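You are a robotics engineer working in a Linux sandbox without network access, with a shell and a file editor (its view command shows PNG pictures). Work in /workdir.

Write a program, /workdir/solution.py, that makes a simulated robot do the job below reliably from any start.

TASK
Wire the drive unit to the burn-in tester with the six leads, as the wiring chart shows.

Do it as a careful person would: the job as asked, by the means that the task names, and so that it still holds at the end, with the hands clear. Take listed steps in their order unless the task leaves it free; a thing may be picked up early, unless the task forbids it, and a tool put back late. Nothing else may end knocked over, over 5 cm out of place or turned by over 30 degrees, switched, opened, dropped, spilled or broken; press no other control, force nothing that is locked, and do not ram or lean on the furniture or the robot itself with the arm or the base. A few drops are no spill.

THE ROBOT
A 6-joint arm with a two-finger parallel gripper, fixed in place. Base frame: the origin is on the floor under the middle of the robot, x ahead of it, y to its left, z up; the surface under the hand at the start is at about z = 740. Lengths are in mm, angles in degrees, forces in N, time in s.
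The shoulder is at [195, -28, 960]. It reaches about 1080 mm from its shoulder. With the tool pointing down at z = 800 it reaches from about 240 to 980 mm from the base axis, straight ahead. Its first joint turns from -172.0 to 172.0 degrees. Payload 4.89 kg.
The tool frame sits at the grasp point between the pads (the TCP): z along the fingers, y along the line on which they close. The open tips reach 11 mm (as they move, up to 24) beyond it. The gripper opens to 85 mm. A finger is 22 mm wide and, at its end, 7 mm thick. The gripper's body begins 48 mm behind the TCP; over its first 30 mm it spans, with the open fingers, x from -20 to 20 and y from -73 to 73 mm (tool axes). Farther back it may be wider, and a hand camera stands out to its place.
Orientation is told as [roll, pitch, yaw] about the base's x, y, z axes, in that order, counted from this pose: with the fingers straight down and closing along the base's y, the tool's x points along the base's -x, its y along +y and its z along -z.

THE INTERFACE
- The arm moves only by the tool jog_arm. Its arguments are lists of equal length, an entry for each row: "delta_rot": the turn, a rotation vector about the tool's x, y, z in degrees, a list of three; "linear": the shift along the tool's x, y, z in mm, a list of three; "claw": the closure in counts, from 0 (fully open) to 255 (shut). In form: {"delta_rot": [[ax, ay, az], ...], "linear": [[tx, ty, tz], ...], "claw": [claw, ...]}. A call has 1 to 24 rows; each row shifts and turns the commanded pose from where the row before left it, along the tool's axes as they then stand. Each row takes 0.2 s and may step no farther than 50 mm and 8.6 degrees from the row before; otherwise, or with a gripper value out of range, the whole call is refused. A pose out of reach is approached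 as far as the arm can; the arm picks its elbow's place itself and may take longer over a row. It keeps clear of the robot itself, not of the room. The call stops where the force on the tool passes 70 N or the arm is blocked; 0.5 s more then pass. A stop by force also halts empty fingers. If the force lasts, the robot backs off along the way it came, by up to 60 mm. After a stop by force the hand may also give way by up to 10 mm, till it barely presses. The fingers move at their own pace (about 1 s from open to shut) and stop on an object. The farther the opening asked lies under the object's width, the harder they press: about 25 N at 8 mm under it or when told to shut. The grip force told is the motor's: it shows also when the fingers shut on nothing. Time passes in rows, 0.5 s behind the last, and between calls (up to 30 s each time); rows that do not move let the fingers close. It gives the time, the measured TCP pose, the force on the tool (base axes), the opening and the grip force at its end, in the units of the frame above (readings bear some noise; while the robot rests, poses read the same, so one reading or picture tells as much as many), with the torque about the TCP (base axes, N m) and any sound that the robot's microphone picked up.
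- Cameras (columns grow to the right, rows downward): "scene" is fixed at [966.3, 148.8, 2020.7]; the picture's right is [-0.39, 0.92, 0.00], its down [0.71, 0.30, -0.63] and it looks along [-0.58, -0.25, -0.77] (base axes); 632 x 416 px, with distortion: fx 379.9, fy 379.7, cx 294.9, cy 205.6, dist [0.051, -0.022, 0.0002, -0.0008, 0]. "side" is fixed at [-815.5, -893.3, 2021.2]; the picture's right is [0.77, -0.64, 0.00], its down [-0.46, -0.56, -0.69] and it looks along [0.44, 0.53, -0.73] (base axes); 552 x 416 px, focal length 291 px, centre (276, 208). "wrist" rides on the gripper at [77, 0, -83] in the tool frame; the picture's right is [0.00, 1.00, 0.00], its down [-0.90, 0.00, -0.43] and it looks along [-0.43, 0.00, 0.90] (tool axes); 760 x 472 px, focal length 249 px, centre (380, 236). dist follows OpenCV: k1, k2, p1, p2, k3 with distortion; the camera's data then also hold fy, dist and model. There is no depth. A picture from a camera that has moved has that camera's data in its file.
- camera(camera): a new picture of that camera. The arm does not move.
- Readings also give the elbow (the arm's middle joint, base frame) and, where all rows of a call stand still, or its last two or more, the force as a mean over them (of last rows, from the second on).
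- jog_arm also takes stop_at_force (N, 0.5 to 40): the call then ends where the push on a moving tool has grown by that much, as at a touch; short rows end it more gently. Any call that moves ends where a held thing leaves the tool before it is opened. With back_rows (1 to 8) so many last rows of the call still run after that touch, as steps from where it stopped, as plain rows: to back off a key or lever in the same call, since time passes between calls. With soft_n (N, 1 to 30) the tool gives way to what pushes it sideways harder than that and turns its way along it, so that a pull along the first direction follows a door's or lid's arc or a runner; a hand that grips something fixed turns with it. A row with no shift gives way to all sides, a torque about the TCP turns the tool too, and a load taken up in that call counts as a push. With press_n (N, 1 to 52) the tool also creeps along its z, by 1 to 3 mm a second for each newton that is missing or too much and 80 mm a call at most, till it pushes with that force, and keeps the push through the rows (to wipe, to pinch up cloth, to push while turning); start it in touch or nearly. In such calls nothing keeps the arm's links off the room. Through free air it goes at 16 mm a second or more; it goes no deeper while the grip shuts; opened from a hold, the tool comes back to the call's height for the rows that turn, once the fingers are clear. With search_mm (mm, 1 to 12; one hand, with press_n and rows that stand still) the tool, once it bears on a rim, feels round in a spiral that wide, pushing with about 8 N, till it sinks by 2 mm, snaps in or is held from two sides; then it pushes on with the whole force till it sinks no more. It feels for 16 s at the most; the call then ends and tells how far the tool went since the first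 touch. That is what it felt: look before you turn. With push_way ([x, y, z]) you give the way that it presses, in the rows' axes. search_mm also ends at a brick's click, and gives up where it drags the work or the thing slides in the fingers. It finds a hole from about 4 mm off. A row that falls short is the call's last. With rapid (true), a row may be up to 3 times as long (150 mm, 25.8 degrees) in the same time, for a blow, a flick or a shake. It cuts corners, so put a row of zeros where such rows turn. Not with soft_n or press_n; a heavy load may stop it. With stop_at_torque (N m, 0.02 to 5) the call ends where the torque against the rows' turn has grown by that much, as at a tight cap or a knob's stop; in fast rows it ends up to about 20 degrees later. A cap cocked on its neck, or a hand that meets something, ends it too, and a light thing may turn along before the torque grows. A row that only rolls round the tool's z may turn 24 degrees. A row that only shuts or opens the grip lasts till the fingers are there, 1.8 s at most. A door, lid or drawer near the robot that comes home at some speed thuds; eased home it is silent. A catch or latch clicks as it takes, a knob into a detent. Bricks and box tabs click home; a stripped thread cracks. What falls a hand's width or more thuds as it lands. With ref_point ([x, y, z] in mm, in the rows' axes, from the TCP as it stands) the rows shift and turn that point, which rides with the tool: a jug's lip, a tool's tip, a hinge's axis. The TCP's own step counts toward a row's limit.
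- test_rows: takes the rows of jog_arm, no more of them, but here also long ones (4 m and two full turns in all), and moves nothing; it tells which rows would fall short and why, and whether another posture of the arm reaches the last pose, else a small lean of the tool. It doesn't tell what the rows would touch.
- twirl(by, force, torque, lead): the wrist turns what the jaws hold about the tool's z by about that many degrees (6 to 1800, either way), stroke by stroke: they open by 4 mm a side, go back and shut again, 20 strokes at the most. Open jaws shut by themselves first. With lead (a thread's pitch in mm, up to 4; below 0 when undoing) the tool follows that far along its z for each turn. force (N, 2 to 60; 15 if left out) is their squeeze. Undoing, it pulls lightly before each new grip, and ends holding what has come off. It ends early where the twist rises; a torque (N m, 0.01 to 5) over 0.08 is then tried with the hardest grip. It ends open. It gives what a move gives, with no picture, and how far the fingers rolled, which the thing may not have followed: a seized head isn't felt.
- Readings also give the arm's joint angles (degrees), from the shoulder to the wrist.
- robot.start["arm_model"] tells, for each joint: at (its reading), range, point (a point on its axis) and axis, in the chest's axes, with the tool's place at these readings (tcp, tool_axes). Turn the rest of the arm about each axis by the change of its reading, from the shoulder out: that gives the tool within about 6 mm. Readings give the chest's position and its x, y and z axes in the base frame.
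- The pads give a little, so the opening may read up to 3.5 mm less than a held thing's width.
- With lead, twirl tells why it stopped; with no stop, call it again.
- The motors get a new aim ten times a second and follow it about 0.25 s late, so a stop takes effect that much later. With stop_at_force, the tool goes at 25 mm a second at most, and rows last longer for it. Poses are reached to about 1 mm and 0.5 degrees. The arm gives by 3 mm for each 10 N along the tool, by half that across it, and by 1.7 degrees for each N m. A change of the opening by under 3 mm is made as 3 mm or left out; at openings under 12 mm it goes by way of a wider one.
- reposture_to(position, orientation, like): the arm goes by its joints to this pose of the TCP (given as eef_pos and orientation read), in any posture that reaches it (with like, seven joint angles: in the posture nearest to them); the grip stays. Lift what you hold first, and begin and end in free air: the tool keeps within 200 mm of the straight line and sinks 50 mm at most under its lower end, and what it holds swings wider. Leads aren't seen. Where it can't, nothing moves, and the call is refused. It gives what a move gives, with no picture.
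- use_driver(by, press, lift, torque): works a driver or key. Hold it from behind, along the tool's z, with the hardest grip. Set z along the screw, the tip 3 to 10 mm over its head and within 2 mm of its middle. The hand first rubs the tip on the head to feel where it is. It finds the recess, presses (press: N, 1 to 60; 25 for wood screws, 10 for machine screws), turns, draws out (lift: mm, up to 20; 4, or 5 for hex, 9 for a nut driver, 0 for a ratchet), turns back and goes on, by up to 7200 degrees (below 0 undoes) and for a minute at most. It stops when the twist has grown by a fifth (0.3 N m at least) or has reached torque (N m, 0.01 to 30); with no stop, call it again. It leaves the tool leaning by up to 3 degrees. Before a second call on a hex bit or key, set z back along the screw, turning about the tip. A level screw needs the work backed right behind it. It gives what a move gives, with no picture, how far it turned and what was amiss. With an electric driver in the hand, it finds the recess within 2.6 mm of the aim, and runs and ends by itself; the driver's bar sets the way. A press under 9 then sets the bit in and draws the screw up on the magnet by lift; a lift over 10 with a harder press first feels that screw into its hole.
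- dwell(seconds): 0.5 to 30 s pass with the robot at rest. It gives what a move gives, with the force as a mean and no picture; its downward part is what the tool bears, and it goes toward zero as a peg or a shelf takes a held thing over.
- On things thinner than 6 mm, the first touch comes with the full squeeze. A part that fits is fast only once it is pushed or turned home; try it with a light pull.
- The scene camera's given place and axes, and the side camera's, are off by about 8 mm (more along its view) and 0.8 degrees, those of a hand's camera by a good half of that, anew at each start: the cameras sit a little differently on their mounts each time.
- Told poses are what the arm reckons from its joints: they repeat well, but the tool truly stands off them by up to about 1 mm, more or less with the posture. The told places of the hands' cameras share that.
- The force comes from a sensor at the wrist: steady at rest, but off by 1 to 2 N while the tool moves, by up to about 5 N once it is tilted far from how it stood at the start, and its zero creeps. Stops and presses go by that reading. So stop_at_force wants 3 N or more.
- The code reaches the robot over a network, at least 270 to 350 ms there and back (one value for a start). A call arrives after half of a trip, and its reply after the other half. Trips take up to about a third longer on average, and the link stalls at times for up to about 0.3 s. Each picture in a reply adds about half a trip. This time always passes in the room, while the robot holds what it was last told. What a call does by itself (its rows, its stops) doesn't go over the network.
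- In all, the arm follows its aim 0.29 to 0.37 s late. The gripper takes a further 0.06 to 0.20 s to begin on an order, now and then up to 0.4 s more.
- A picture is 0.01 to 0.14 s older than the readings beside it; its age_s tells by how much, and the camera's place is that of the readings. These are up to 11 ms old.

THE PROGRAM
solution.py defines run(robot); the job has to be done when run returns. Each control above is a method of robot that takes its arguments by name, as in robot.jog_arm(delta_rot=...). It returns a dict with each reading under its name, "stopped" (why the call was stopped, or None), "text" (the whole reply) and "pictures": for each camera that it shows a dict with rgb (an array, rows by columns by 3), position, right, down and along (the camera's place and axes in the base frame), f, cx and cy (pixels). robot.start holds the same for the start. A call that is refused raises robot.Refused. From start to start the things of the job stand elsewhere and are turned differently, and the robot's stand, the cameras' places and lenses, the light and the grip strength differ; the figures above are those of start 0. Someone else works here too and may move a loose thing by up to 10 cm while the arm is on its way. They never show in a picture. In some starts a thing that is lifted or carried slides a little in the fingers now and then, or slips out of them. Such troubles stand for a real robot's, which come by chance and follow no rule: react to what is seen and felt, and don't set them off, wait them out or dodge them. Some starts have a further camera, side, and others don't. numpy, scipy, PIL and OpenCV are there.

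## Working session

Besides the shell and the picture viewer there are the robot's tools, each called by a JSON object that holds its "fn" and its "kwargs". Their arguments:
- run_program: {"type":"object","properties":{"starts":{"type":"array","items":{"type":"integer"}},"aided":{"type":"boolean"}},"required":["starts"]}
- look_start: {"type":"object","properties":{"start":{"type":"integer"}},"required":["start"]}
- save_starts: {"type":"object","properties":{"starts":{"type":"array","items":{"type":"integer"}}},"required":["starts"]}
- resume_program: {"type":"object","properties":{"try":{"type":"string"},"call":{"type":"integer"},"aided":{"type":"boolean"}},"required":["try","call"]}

Start 0 reads:
time_s: 0.0
eef_pos: [73.8, -602.8, 1072.1]
orientation: [0.0, 0.0, 0.0]
force: [0.0, 0.0, 0.0]
torque: [0.0, 0.0, 0.0]
opening: 85.1
gripper_force: 0.1
joint angles: [-101.5, 13.7, 0.0, 85.0, 98.6, 90.0, -101.5]
elbow: [46.9, -100.0, 1373.2]
chest position: [-0.1, -0.1, 960.1]
chest axes: [[1.0, 0.0, 0.0], [0.0, 1.0, 0.0], [0.0, 0.0, 1.0]]
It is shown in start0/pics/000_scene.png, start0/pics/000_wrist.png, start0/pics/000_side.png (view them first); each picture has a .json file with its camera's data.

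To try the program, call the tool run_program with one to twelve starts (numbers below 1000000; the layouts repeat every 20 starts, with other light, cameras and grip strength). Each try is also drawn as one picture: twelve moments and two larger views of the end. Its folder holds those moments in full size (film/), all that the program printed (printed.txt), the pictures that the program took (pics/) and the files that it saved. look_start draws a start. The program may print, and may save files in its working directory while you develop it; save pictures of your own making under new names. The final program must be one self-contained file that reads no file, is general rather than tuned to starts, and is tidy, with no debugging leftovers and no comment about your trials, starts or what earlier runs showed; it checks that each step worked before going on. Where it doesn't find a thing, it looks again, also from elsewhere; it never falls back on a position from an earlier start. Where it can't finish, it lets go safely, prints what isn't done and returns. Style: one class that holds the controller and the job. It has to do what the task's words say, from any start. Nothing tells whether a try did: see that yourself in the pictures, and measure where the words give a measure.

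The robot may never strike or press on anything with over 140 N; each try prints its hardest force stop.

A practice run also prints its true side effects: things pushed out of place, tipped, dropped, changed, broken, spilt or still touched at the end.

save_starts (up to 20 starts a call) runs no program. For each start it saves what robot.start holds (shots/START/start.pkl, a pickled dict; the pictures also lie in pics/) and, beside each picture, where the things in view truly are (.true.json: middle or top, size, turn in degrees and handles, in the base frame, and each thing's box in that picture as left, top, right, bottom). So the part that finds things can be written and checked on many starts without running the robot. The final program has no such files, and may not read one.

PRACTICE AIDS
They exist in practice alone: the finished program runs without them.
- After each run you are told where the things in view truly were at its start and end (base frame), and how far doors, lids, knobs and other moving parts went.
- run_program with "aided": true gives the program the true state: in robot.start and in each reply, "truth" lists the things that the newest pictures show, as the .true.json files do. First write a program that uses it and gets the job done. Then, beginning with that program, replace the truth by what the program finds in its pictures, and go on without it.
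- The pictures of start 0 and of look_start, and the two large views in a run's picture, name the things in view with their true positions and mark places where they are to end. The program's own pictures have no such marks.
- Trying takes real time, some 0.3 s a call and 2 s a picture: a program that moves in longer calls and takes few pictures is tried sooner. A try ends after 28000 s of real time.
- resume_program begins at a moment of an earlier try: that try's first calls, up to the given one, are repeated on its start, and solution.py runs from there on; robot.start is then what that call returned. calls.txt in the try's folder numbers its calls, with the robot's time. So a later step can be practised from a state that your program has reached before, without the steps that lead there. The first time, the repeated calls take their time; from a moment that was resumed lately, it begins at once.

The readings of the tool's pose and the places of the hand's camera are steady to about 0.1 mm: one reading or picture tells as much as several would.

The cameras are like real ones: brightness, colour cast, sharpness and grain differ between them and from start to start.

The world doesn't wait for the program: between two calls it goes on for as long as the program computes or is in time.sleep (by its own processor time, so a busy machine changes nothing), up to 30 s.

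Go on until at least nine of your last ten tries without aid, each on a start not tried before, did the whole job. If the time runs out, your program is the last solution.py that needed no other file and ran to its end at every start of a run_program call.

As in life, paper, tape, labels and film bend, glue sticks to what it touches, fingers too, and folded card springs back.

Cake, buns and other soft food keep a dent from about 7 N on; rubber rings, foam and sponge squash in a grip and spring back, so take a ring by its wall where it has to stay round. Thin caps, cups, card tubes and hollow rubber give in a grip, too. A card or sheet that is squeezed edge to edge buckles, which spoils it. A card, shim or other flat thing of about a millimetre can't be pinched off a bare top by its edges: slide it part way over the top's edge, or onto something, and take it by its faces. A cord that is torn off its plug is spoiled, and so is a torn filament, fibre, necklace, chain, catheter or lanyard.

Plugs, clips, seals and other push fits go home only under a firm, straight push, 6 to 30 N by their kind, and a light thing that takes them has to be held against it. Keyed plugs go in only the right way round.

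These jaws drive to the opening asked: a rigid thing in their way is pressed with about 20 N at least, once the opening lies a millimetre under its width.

```bash
cd /workdir; ls -laR . | head -50; cat start0/pics/*.json; nproc; free -g
```

```text
.:
total 16
drwxr-xr-x  4 agent agent 4096 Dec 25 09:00 .
drwxr-xr-x 22 root  root  4096 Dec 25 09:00 ..
drwxr-xr-x  2 agent agent 4096 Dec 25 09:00 pics
drwxr-xr-x  3 agent agent 4096 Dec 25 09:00 start0

./pics:
total 8
drwxr-xr-x 2 agent agent 4096 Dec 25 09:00 .
drwxr-xr-x 4 agent agent 4096 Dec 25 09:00 ..

./start0:
total 12
drwxr-xr-x 3 agent agent 4096 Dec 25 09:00 .
drwxr-xr-x 4 agent agent 4096 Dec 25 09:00 ..
drwxr-xr-x 2 agent agent 4096 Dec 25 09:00 pics

./start0/pics:
total 1248
drwxr-xr-x 2 agent agent   4096 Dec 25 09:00 .
drwxr-xr-x 3 agent agent   4096 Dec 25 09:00 ..
-rw-r--r-- 1 agent agent    271 Jan  1  1970 000_scene.json
-rw-r--r-- 1 agent agent 396330 Jan  1  1970 000_scene.png
-rw-r--r-- 1 agent agent    197 Jan  1  1970 000_side.json
-rw-r--r-- 1 agent agent 310287 Jan  1  1970 000_side.png
-rw-r--r-- 1 agent agent    194 Jan  1  1970 000_wrist.json
-rw-r--r-- 1 agent agent 545106 Jan  1  1970 000_wrist.png
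{"position": [966.3, 148.8, 2020.7], "right": [-0.3931, 0.9195, 0.0], "down": [0.7118, 0.3043, -0.633], "along": [-0.582, -0.2488, -0.7742], "f": 379.9, "cx": 294.9, "cy": 205.6, "fy": 379.7, "dist": [0.051, -0.022, 0.0002, -0.0008, 0], "model": "radial", "age_s": 0.051}{"position": [-815.5, -893.3, 2021.2], "right": [0.7696, -0.6385, 0.0], "down": [-0.4638, -0.5589, -0.6874], "along": [0.4389, 0.529, -0.7263], "f": 290.9, "cx": 276.0, "cy": 208.0, "age_s": 0.101}{"position": [-2.7, -603.8, 1155.4], "right": [0.0005, 1.0, -0.0013], "down": [0.9032, 0.0001, 0.4292], "along": [0.4292, -0.0013, -0.9032], "f": 249.1, "cx": 380.0, "cy": 236.0, "age_s": 0.041}2
               total        used        free      shared  buff/cache   available
Mem:               3           0           3           0           0           3
Swap:              0           0           0
```

View /workdir/start0/pics/000_scene.png

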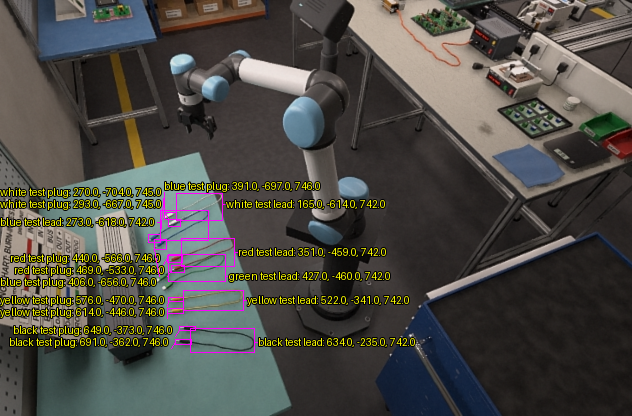

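View /workdir/start0/pics/000_wrist.png

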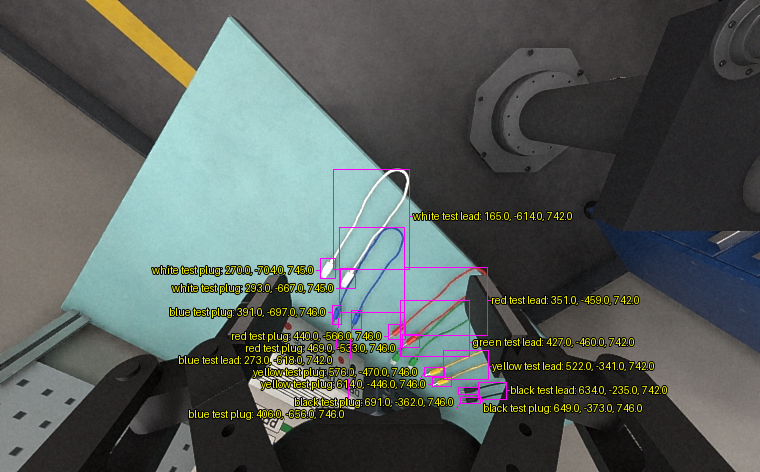

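View /workdir/start0/pics/000_side.png

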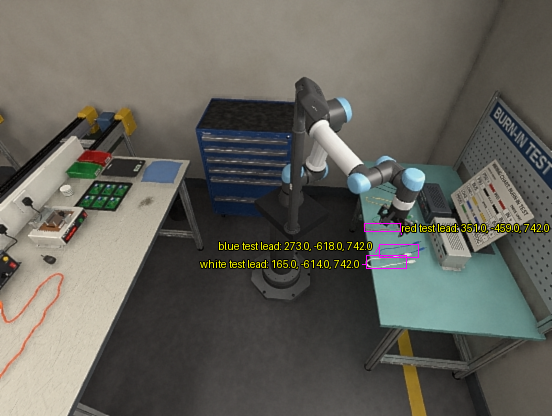

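{"fn": "save_starts", "kwargs": {"starts": [0,1,2,3,4,5,6,7,8,9,10,11,12,13,14,15,16,17,18,19]}}

```text
shots/0: start.pkl, pics/000_scene.true.json, pics/000_wrist.true.json, pics/000_side.true.json
shots/1: start.pkl, pics/000_scene.true.json, pics/000_wrist.true.json, pics/000_side.true.json
shots/2: start.pkl, pics/000_scene.true.json, pics/000_wrist.true.json, pics/000_side.true.json
shots/3: start.pkl, pics/000_scene.true.json, pics/000_wrist.true.json, pics/000_side.true.json
shots/4: start.pkl, pics/000_scene.true.json, pics/000_wrist.true.json, pics/000_side.true.json
shots/5: start.pkl, pics/000_scene.true.json, pics/000_wrist.true.json, pics/000_side.true.json
shots/6: start.pkl, pics/000_scene.true.json, pics/000_wrist.true.json, pics/000_side.true.json
shots/7: start.pkl, pics/000_scene.true.json, pics/000_wrist.true.json, pics/000_side.true.json
shots/8: start.pkl, pics/000_scene.true.json, pics/000_wrist.true.json, pics/000_side.true.json
shots/9: start.pkl, pics/000_scene.true.json, pics/000_wrist.true.json, pics/000_side.true.json
shots/10: start.pkl, pics/000_scene.true.json, pics/000_wrist.true.json, pics/000_side.true.json
shots/11: start.pkl, pics/000_scene.true.json, pics/000_wrist.true.json, pics/000_side.true.json
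shots/12: start.pkl, pics/000_scene.true.json, pics/000_wrist.true.json, pics/000_side.true.json
shots/13: start.pkl, pics/000_scene.true.json, pics/000_wrist.true.json, pics/000_side.true.json
shots/14: start.pkl, pics/000_scene.true.json, pics/000_wrist.true.json, pics/000_side.true.json
shots/15: start.pkl, pics/000_scene.true.json, pics/000_wrist.true.json, pics/000_side.true.json
shots/16: start.pkl, pics/000_scene.true.json, pics/000_wrist.true.json, pics/000_side.true.json
shots/17: start.pkl, pics/000_scene.true.json, pics/000_wrist.true.json, pics/000_side.true.json
shots/18: start.pkl, pics/000_scene.true.json, pics/000_wrist.true.json, pics/000_side.true.json
shots/19: start.pkl, pics/000_scene.true.json, pics/000_wrist.true.json, pics/000_side.true.json
```

```bash
cd /workdir; ls -R shots/0; cat shots/0/pics/000_scene.true.json; echo; cat shots/0/pics/000_wrist.true.json; echo; python3 -c "
import pickle
d=pickle.load(open('shots/0/start.pkl','rb'))
for k,v in d.items():
    if k=='pictures':
        for c,p in v.items(): print(c,{a:(b if a!='rgb' else b.shape) for a,b in p.items()})
    else: print(k,repr(v))
"; python3 -c "
import cv2,scipy,numpy,PIL,sys;print(cv2.__version__,scipy.__version__,numpy.__version__,PIL.__version__,sys.version)"; pip list 2>/dev/null; fc-list | head
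```

```text
shots/0:
pics
start.pkl

shots/0/pics:
000_scene.json
000_scene.png
000_scene.true.json
000_side.json
000_side.png
000_side.true.json
000_wrist.json
000_wrist.png
000_wrist.true.json
{"time_s": 0.0, "things": [{"name": "red test lead", "centre": [351.0, -459.0, 742.0], "corners": [[292.0, -387.0, 742.0], [270.0, -412.0, 742.0], [418.0, -547.0, 746.0], [447.0, -514.0, 746.0]], "top_z": 746.0, "box": [181, 238, 234, 266]}, {"name": "red test plug", "centre": [469.0, -533.0, 746.0], "size": [12.0, 12.0, 44.0], "yaw": -131.0, "tilt": 90, "foot_top_z": [740.0, 752.0], "box": [171, 265, 184, 272]}, {"name": "red test plug", "centre": [440.0, -566.0, 746.0], "size": [12.0, 12.0, 44.0], "yaw": -131.0, "tilt": 90, "foot_top_z": [740.0, 752.0], "box": [167, 255, 182, 262]}, {"name": "black test lead", "centre": [634.0, -235.0, 742.0], "corners": [[595.0, -151.0, 742.0], [641.0, -345.0, 746.0], [684.0, -334.0, 746.0], [621.0, -141.0, 742.0]], "top_z": 746.0, "box": [190, 328, 254, 352]}, {"name": "black test plug", "centre": [691.0, -362.0, 746.0], "size": [12.0, 12.0, 44.0], "yaw": -165.0, "tilt": 90, "foot_top_z": [740.0, 752.0], "box": [175, 339, 191, 344]}, {"name": "black test plug", "centre": [649.0, -373.0, 746.0], "size": [12.0, 12.0, 44.0], "yaw": -165.0, "tilt": 90, "foot_top_z": [740.0, 752.0], "box": [179, 326, 195, 330]}, {"name": "white test lead", "centre": [165.0, -614.0, 742.0], "corners": [[92.0, -555.0, 742.0], [79.0, -576.0, 742.0], [246.0, -690.0, 745.0], [269.0, -652.0, 745.0]], "top_z": 745.0, "box": [176, 193, 222, 220]}, {"name": "white test plug", "centre": [293.0, -667.0, 745.0], "size": [14.0, 11.0, 38.0], "yaw": -121.0, "tilt": 90, "foot_top_z": [740.0, 751.0], "box": [168, 219, 180, 226]}, {"name": "white test plug", "centre": [270.0, -704.0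, 745.0], "size": [14.0, 11.0, 38.0], "yaw": -121.0, "tilt": 90, "foot_top_z": [740.0, 751.0], "box": [164, 212, 176, 219]}, {"name": "yellow test lead", "centre": [522.0, -341.0, 742.0], "corners": [[459.0, -267.0, 742.0], [561.0, -445.0, 746.0], [598.0, -422.0, 746.0], [488.0, -253.0, 742.0]], "top_z": 746.0, "box": [183, 290, 243, 310]}, {"name": "yellow test plug", "centre": [614.0, -446.0, 746.0], "size": [12.0, 12.0, 44.0], "yaw": -148.0, "tilt": 90, "foot_top_z": [740.0, 752.0], "box": [167, 308, 183, 313]}, {"name": "yellow test plug", "centre": [576.0, -470.0, 746.0], "size": [12.0, 12.0, 44.0], "yaw": -148.0, "tilt": 90, "foot_top_z": [740.0, 752.0], "box": [168, 297, 183, 301]}, {"name": "blue test lead", "centre": [273.0, -618.0, 742.0], "corners": [[202.0, -559.0, 742.0], [183.0, -584.0, 742.0], [363.0, -687.0, 746.0], [378.0, -646.0, 746.0]], "top_z": 746.0, "box": [160, 210, 208, 240]}, {"name": "blue test plug", "centre": [406.0, -656.0, 746.0], "size": [12.0, 12.0, 44.0], "yaw": -110.0, "tilt": 90, "foot_top_z": [740.0, 752.0], "box": [154, 239, 166, 249]}, {"name": "blue test plug", "centre": [391.0, -697.0, 746.0], "size": [12.0, 12.0, 44.0], "yaw": -110.0, "tilt": 90, "foot_top_z": [740.0, 752.0], "box": [148, 234, 160, 242]}, {"name": "green test lead", "centre": [427.0, -460.0, 742.0], "corners": [[364.0, -390.0, 742.0], [349.0, -409.0, 742.0], [499.0, -551.0, 745.0], [516.0, -511.0, 745.0]], "top_z": 745.0, "box": [168, 254, 225, 281]}]}
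{"time_s": 0.0, "things": [{"name": "red test lead", "centre": [351.0, -459.0, 742.0], "corners": [[292.0, -387.0, 742.0], [270.0, -412.0, 742.0], [418.0, -547.0, 746.0], [447.0, -514.0, 746.0]], "top_z": 746.0, "box": [404, 267, 487, 335]}, {"name": "red test plug", "centre": [469.0, -533.0, 746.0], "size": [12.0, 12.0, 44.0], "yaw": -131.0, "tilt": 90, "foot_top_z": [740.0, 752.0], "box": [402, 334, 419, 347]}, {"name": "red test plug", "centre": [440.0, -566.0, 746.0], "size": [12.0, 12.0, 44.0], "yaw": -131.0, "tilt": 90, "foot_top_z": [740.0, 752.0], "box": [388, 324, 405, 339]}, {"name": "black test lead", "centre": [634.0, -235.0, 742.0], "corners": [[595.0, -151.0, 742.0], [641.0, -345.0, 746.0], [684.0, -334.0, 746.0], [621.0, -141.0, 742.0]], "top_z": 746.0, "box": [478, 382, 506, 399]}, {"name": "black test plug", "centre": [691.0, -362.0, 746.0], "size": [12.0, 12.0, 44.0], "yaw": -165.0, "tilt": 90, "foot_top_z": [740.0, 752.0], "box": [460, 397, 480, 403]}, {"name": "black test plug", "centre": [649.0, -373.0, 746.0], "size": [12.0, 12.0, 44.0], "yaw": -165.0, "tilt": 90, "foot_top_z": [740.0, 752.0], "box": [458, 387, 479, 394]}, {"name": "white test lead", "centre": [165.0, -614.0, 742.0], "corners": [[92.0, -555.0, 742.0], [79.0, -576.0, 742.0], [246.0, -690.0, 745.0], [269.0, -652.0, 745.0]], "top_z": 745.0, "box": [333, 169, 409, 269]}, {"name": "white test plug", "centre": [293.0, -667.0, 745.0], "size": [14.0, 11.0, 38.0], "yaw": -121.0, "tilt": 90, "foot_top_z": [740.0, 751.0], "box": [340, 268, 355, 288]}, {"name": "white test plug", "centre": [270.0, -704.0, 745.0], "size": [14.0, 11.0, 38.0], "yaw": -121.0, "tilt": 90, "foot_top_z": [740.0, 751.0], "box": [320, 258, 335, 278]}, {"name": "yellow test lead", "centre": [522.0, -341.0, 742.0], "corners":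 [[459.0, -267.0, 742.0], [561.0, -445.0, 746.0], [598.0, -422.0, 746.0], [488.0, -253.0, 742.0]], "top_z": 746.0, "box": [443, 350, 488, 379]}, {"name": "yellow test plug", "centre": [614.0, -446.0, 746.0], "size": [12.0, 12.0, 44.0], "yaw": -148.0, "tilt": 90, "foot_top_z": [740.0, 752.0], "box": [432, 377, 451, 386]}, {"name": "yellow test plug", "centre": [576.0, -470.0, 746.0], "size": [12.0, 12.0, 44.0], "yaw": -148.0, "tilt": 90, "foot_top_z": [740.0, 752.0], "box": [424, 367, 444, 376]}, {"name": "blue test lead", "centre": [273.0, -618.0, 742.0], "corners": [[202.0, -559.0, 742.0], [183.0, -584.0, 742.0], [363.0, -687.0, 746.0], [378.0, -646.0, 746.0]], "top_z": 746.0, "box": [339, 227, 404, 312]}, {"name": "blue test plug", "centre": [406.0, -656.0, 746.0], "size": [12.0, 12.0, 44.0], "yaw": -110.0, "tilt": 90, "foot_top_z": [740.0, 752.0], "box": [351, 310, 361, 329]}, {"name": "blue test plug", "centre": [391.0, -697.0, 746.0], "size": [12.0, 12.0, 44.0], "yaw": -110.0, "tilt": 90, "foot_top_z": [740.0, 752.0], "box": [332, 305, 341, 324]}, {"name": "green test lead", "centre": [427.0, -460.0, 742.0], "corners": [[364.0, -390.0, 742.0], [349.0, -409.0, 742.0], [499.0, -551.0, 745.0], [516.0, -511.0, 745.0]], "top_z": 745.0, "box": [400, 300, 469, 356]}]}
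stopped None
text 'time_s: 0.0\neef_pos: [73.8, -602.8, 1072.1]\norientation: [0.0, 0.0, 0.0]\nforce: [0.0, 0.0, 0.0]\ntorque: [0.0, 0.0, 0.0]\nopening: 85.1\ngripper_force: 0.1\njoint angles: [-101.5, 13.7, 0.0, 85.0, 98.6, 90.0, -101.5]\nelbow: [46.9, -100.0, 1373.2]\nchest position: [-0.1, -0.1, 960.1]\nchest axes: [[1.0, 0.0, 0.0], [0.0, 1.0, 0.0], [0.0, 0.0, 1.0]]'
time_s 0.0
eef_pos [73.8, -602.8, 1072.1]
orientation [0.0, 0.0, 0.0]
force [0.0, 0.0, 0.0]
torque [0.0, 0.0, 0.0]
opening 85.1
gripper_force 0.1
joint angles [-101.5, 13.7, 0.0, 85.0, 98.6, 90.0, -101.5]
elbow [46.9, -100.0, 1373.2]
chest position [-0.1, -0.1, 960.1]
chest axes [[1.0, 0.0, 0.0], [0.0, 1.0, 0.0], [0.0, 0.0, 1.0]]
scene {'position': array([ 966.3,  148.8, 2020.7]), 'right': array([-0.3931,  0.9195,  0.    ]), 'down': array([ 0.7118,  0.3043, -0.633 ]), 'along': array([-0.582 , -0.2488, -0.7742]), 'f': 379.9, 'cx': 294.9, 'cy': 205.6, 'fy': 379.7, 'dist': array([ 0.051 , -0.022 ,  0.0002, -0.0008,  0.    ]), 'model': 'radial', 'age_s': 0.051, 'rgb': (416, 632, 3)}
wrist {'position': array([  -2.7, -603.8, 1155.4]), 'right': array([ 5.0e-04,  1.0e+00, -1.3e-03]), 'down': array([9.032e-01, 1.000e-04, 4.292e-01]), 'along': array([ 0.4292, -0.0013, -0.9032]), 'f': 249.1, 'cx': 380.0, 'cy': 236.0, 'age_s': 0.041, 'rgb': (472, 760, 3)}
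side {'position': array([-815.5, -893.3, 2021.2]), 'right': array([ 0.7696, -0.6385,  0.    ]), 'down': array([-0.4638, -0.5589, -0.6874]), 'along': array([ 0.4389,  0.529 , -0.7263]), 'f': 290.9, 'cx': 276.0, 'cy': 208.0, 'age_s': 0.101, 'rgb': (416, 552, 3)}
arm_model {'at': [-101.52, 13.65, 0.0, 84.97, 98.63, 90.01, -101.52], 'range': [[-170.0, 170.0], [-95.0, 112.0], [0.0, 0.0], [2.0, 164.0], [-66.0, 273.0], [-170.0, 170.0], [-175.0, 175.0]], 'point': [[60.0, 0.0, 0.0], [195.2, -27.6, 0.0], [195.2, -27.6, 0.0], [46.8, -99.7, 413.0], [-30.6, -479.5, 354.3], [93.9, -504.8, 354.3], [73.9, -602.8, 254.3]], 'axis': [[0.0, 0.0, 1.0], [0.9799, -0.1997, 0.0], [0.0, 0.0, 0.0], [0.9799, -0.1997, 0.0], [-0.9799, 0.1997, 0.0], [0.1997, 0.9799, -0.0003], [-0.0002, -0.0002, -1.0]], 'slides': [False, False, False, False, False, False, False], 'tcp': [73.9, -602.9, 112.2], 'tool_axes': [[-1.0, -0.0001, 0.0002], [-0.0001, 1.0, -0.0002], [-0.0002, -0.0002, -1.0]]}
4.12.0 1.16.1 2.3.5 12.3.0 3.13.15 (main, Aug  5 2026, 12:25:43) [GCC 15.3.0]bash: fc-list: command not found
```

```bash
cd /workdir; cat > montage.py <<'E'
import pickle,numpy as np,cv2,sys
for cam in ['scene','wrist','side']:
  for part in range(2):
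    ims=[]
    for s in range(part*10,part*10+10):
        d=pickle.load(open(f'shots/{s}/start.pkl','rb'))
        p=d['pictures'].get(cam)
        im=np.zeros((416,632,3),np.uint8) if p is None else cv2.resize(p['rgb'],(632,416))
        im=im.copy();cv2.putText(im,str(s),(5,25),0,0.9,(255,255,0),2)
        ims.append(im)
    ims+= [np.zeros_like(ims[0])]*2
    M=np.vstack([np.hstack(ims[i*3:i*3+3]) for i in range(4)])
    cv2.imwrite(f'pics/m_{cam}{part}.png',M[...,::-1])
for s in range(20):
    d=pickle.load(open(f'shots/{s}/start.pkl','rb'))
    print(s,d['eef_pos'],d['orientation'],d['joint angles'],d['chest position'],{c:(p['rgb'].shape[:2],p['f'],p.get('dist',None) is not None) for c,p in d['pictures'].items()})
E
python3 montage.py
```

```text
0 [73.8, -602.8, 1072.1] [0.0, 0.0, 0.0] [-101.5, 13.7, 0.0, 85.0, 98.6, 90.0, -101.5] [-0.1, -0.1, 960.1] {'scene': ((416, 632), 379.9, True), 'wrist': ((472, 760), 249.1, False), 'side': ((416, 552), 290.9, False)}
1 [491.2, -270.4, 1051.5] [-0.1, 0.0, -0.1] [-47.3, 1.3, 0.0, 102.2, 103.6, 90.0, -47.3] [0.0, 0.2, 960.1] {'scene': ((416, 632), 331.0, True), 'wrist': ((472, 760), 249.1, False), 'side': ((416, 552), 335.0, False)}
2 [488.7, -340.2, 1062.4] [0.0, -0.1, 0.0] [-52.6, 6.2, 0.0, 95.2, 101.5, 90.0, -52.7] [-0.1, -0.2, 959.9] {'scene': ((416, 632), 322.3, True), 'wrist': ((472, 760), 249.1, False), 'side': ((416, 552), 400.4, False)}
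3 [495.4, -402.7, 1036.2] [-0.1, 0.0, 0.0] [-55.8, 13.2, 0.0, 90.9, 104.2, 90.0, -55.8] [0.0, 0.0, 960.2] {'scene': ((416, 632), 328.2, True), 'wrist': ((472, 760), 249.1, False), 'side': ((416, 552), 345.8, False)}
4 [556.2, -171.3, 1131.7] [0.0, 0.0, 0.0] [-33.8, 2.1, 0.0, 89.4, 91.6, 90.0, -33.8] [-0.1, -0.1, 960.3] {'scene': ((416, 632), 422.8, True), 'wrist': ((472, 760), 249.1, False), 'side': ((416, 552), 422.5, False)}
5 [530.9, -138.7, 1125.0] [0.0, 0.0, 0.0] [-32.2, -2.6, 0.0, 95.2, 92.6, 90.0, -32.2] [0.2, 0.1, 959.9] {'scene': ((416, 632), 384.1, True), 'wrist': ((472, 760), 249.1, False), 'side': ((416, 552), 292.5, False)}
6 [353.4, -287.4, 1036.2] [-0.1, 0.2, -0.1] [-63.3, -12.4, 0.0, 116.7, 104.3, 90.2, -63.2] [0.1, -0.1, 960.0] {'scene': ((416, 632), 336.7, True), 'wrist': ((472, 760), 249.1, False), 'side': ((416, 552), 325.3, False)}
7 [251.8, -372.8, 1061.9] [0.0, -0.1, 0.1] [-81.5, -12.0, 0.0, 112.5, 100.5, 89.9, -81.6] [0.1, -0.1, 960.0] {'scene': ((416, 632), 335.0, True), 'wrist': ((472, 760), 249.1, False), 'side': ((416, 552), 285.6, False)}
8 [598.5, -64.1, 1055.5] [0.0, 0.0, 0.0] [-21.1, 5.8, 0.0, 96.8, 102.6, 90.0, -21.1] [0.0, 0.0, 959.9] {'scene': ((416, 632), 423.6, True), 'wrist': ((472, 760), 249.1, False), 'side': ((416, 552), 327.4, False)}
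9 [512.3, -157.1, 1099.7] [0.0, 0.0, 0.0] [-35.4, -4.1, 0.0, 100.2, 96.1, 90.0, -35.4] [-0.1, 0.0, 960.0] {'scene': ((416, 632), 572.9, True), 'wrist': ((472, 760), 249.1, False), 'side': ((416, 552), 294.0, False)}
10 [555.4, -77.3, 1115.5] [0.0, 0.0, 0.0] [-24.4, -1.1, 0.0, 95.1, 94.0, 90.0, -24.4] [0.1, -0.0, 960.1] {'scene': ((416, 632), 336.7, True), 'wrist': ((472, 760), 249.1, False), 'side': ((416, 552), 347.4, False)}
11 [559.4, -38.0, 1060.9] [0.0, 0.0, 0.0] [-19.9, -0.1, 0.0, 102.2, 102.1, 90.0, -19.9] [-0.2, 0.1, 960.0] {'scene': ((416, 632), 332.8, True), 'wrist': ((472, 760), 249.1, False), 'side': ((416, 552), 286.2, False)}
12 [-124.8, -765.7, 1026.6] [0.0, 0.0, 0.0] [-113.4, 42.0, 0.0, 49.1, 91.1, 90.0, -113.3] [0.2, 0.1, 960.1] {'scene': ((416, 632), 241.4, True), 'wrist': ((472, 760), 249.1, False), 'side': ((416, 552), 331.2, False)}
13 [468.1, -82.7, 1038.2] [-0.1, -0.1, 0.2] [-30.2, -11.7, 0.0, 115.9, 104.3, 90.0, -30.4] [0.1, -0.2, 960.0] {'scene': ((416, 632), 338.8, True), 'wrist': ((472, 760), 249.1, False), 'side': ((416, 552), 291.3, False)}
14 [74.2, -437.0, 1083.1] [0.0, 0.0, 0.0] [-106.0, -9.8, 0.0, 107.7, 97.9, 90.0, -105.9] [0.0, -0.1, 960.3] {'scene': ((416, 632), 504.7, True), 'wrist': ((472, 760), 249.1, False), 'side': ((416, 552), 291.7, False)}
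15 [558.3, -46.6, 1052.9] [0.0, 0.0, 0.0] [-20.9, 0.1, 0.0, 103.2, 103.2, 90.0, -20.9] [0.1, -0.1, 960.0] {'scene': ((416, 632), 332.8, True), 'wrist': ((472, 760), 249.1, False), 'side': ((416, 552), 317.4, False)}
16 [-16.0, -513.0, 1064.3] [0.0, 0.0, 0.0] [-113.4, 2.3, 0.0, 99.2, 101.5, 90.0, -113.4] [-0.0, -0.1, 960.1] {'scene': ((416, 632), 335.4, True), 'wrist': ((472, 760), 249.1, False), 'side': ((416, 552), 287.6, False)}
17 [222.5, -589.8, 1095.3] [0.0, 0.0, 0.0] [-87.2, 14.5, 0.0, 80.5, 95.0, 90.0, -87.2] [0.0, -0.1, 959.9] {'scene': ((416, 632), 507.0, True), 'wrist': ((472, 760), 249.1, False), 'side': ((416, 552), 296.9, False)}
18 [368.9, -357.9, 1131.4] [0.0, 0.0, 0.0] [-65.7, -5.2, 0.0, 96.6, 91.4, 90.0, -65.7] [0.1, 0.1, 959.9] {'scene': ((416, 632), 330.1, True), 'wrist': ((472, 760), 249.1, False), 'side': ((416, 552), 414.2, False)}
19 [51.4, -558.1, 1109.4] [0.0, 0.0, 0.0] [-104.8, 6.9, 0.0, 87.6, 94.5, 90.0, -104.8] [0.1, -0.0, 959.9] {'scene': ((416, 632), 304.9, True), 'wrist': ((472, 760), 249.1, False), 'side': ((416, 552), 319.9, False)}
```

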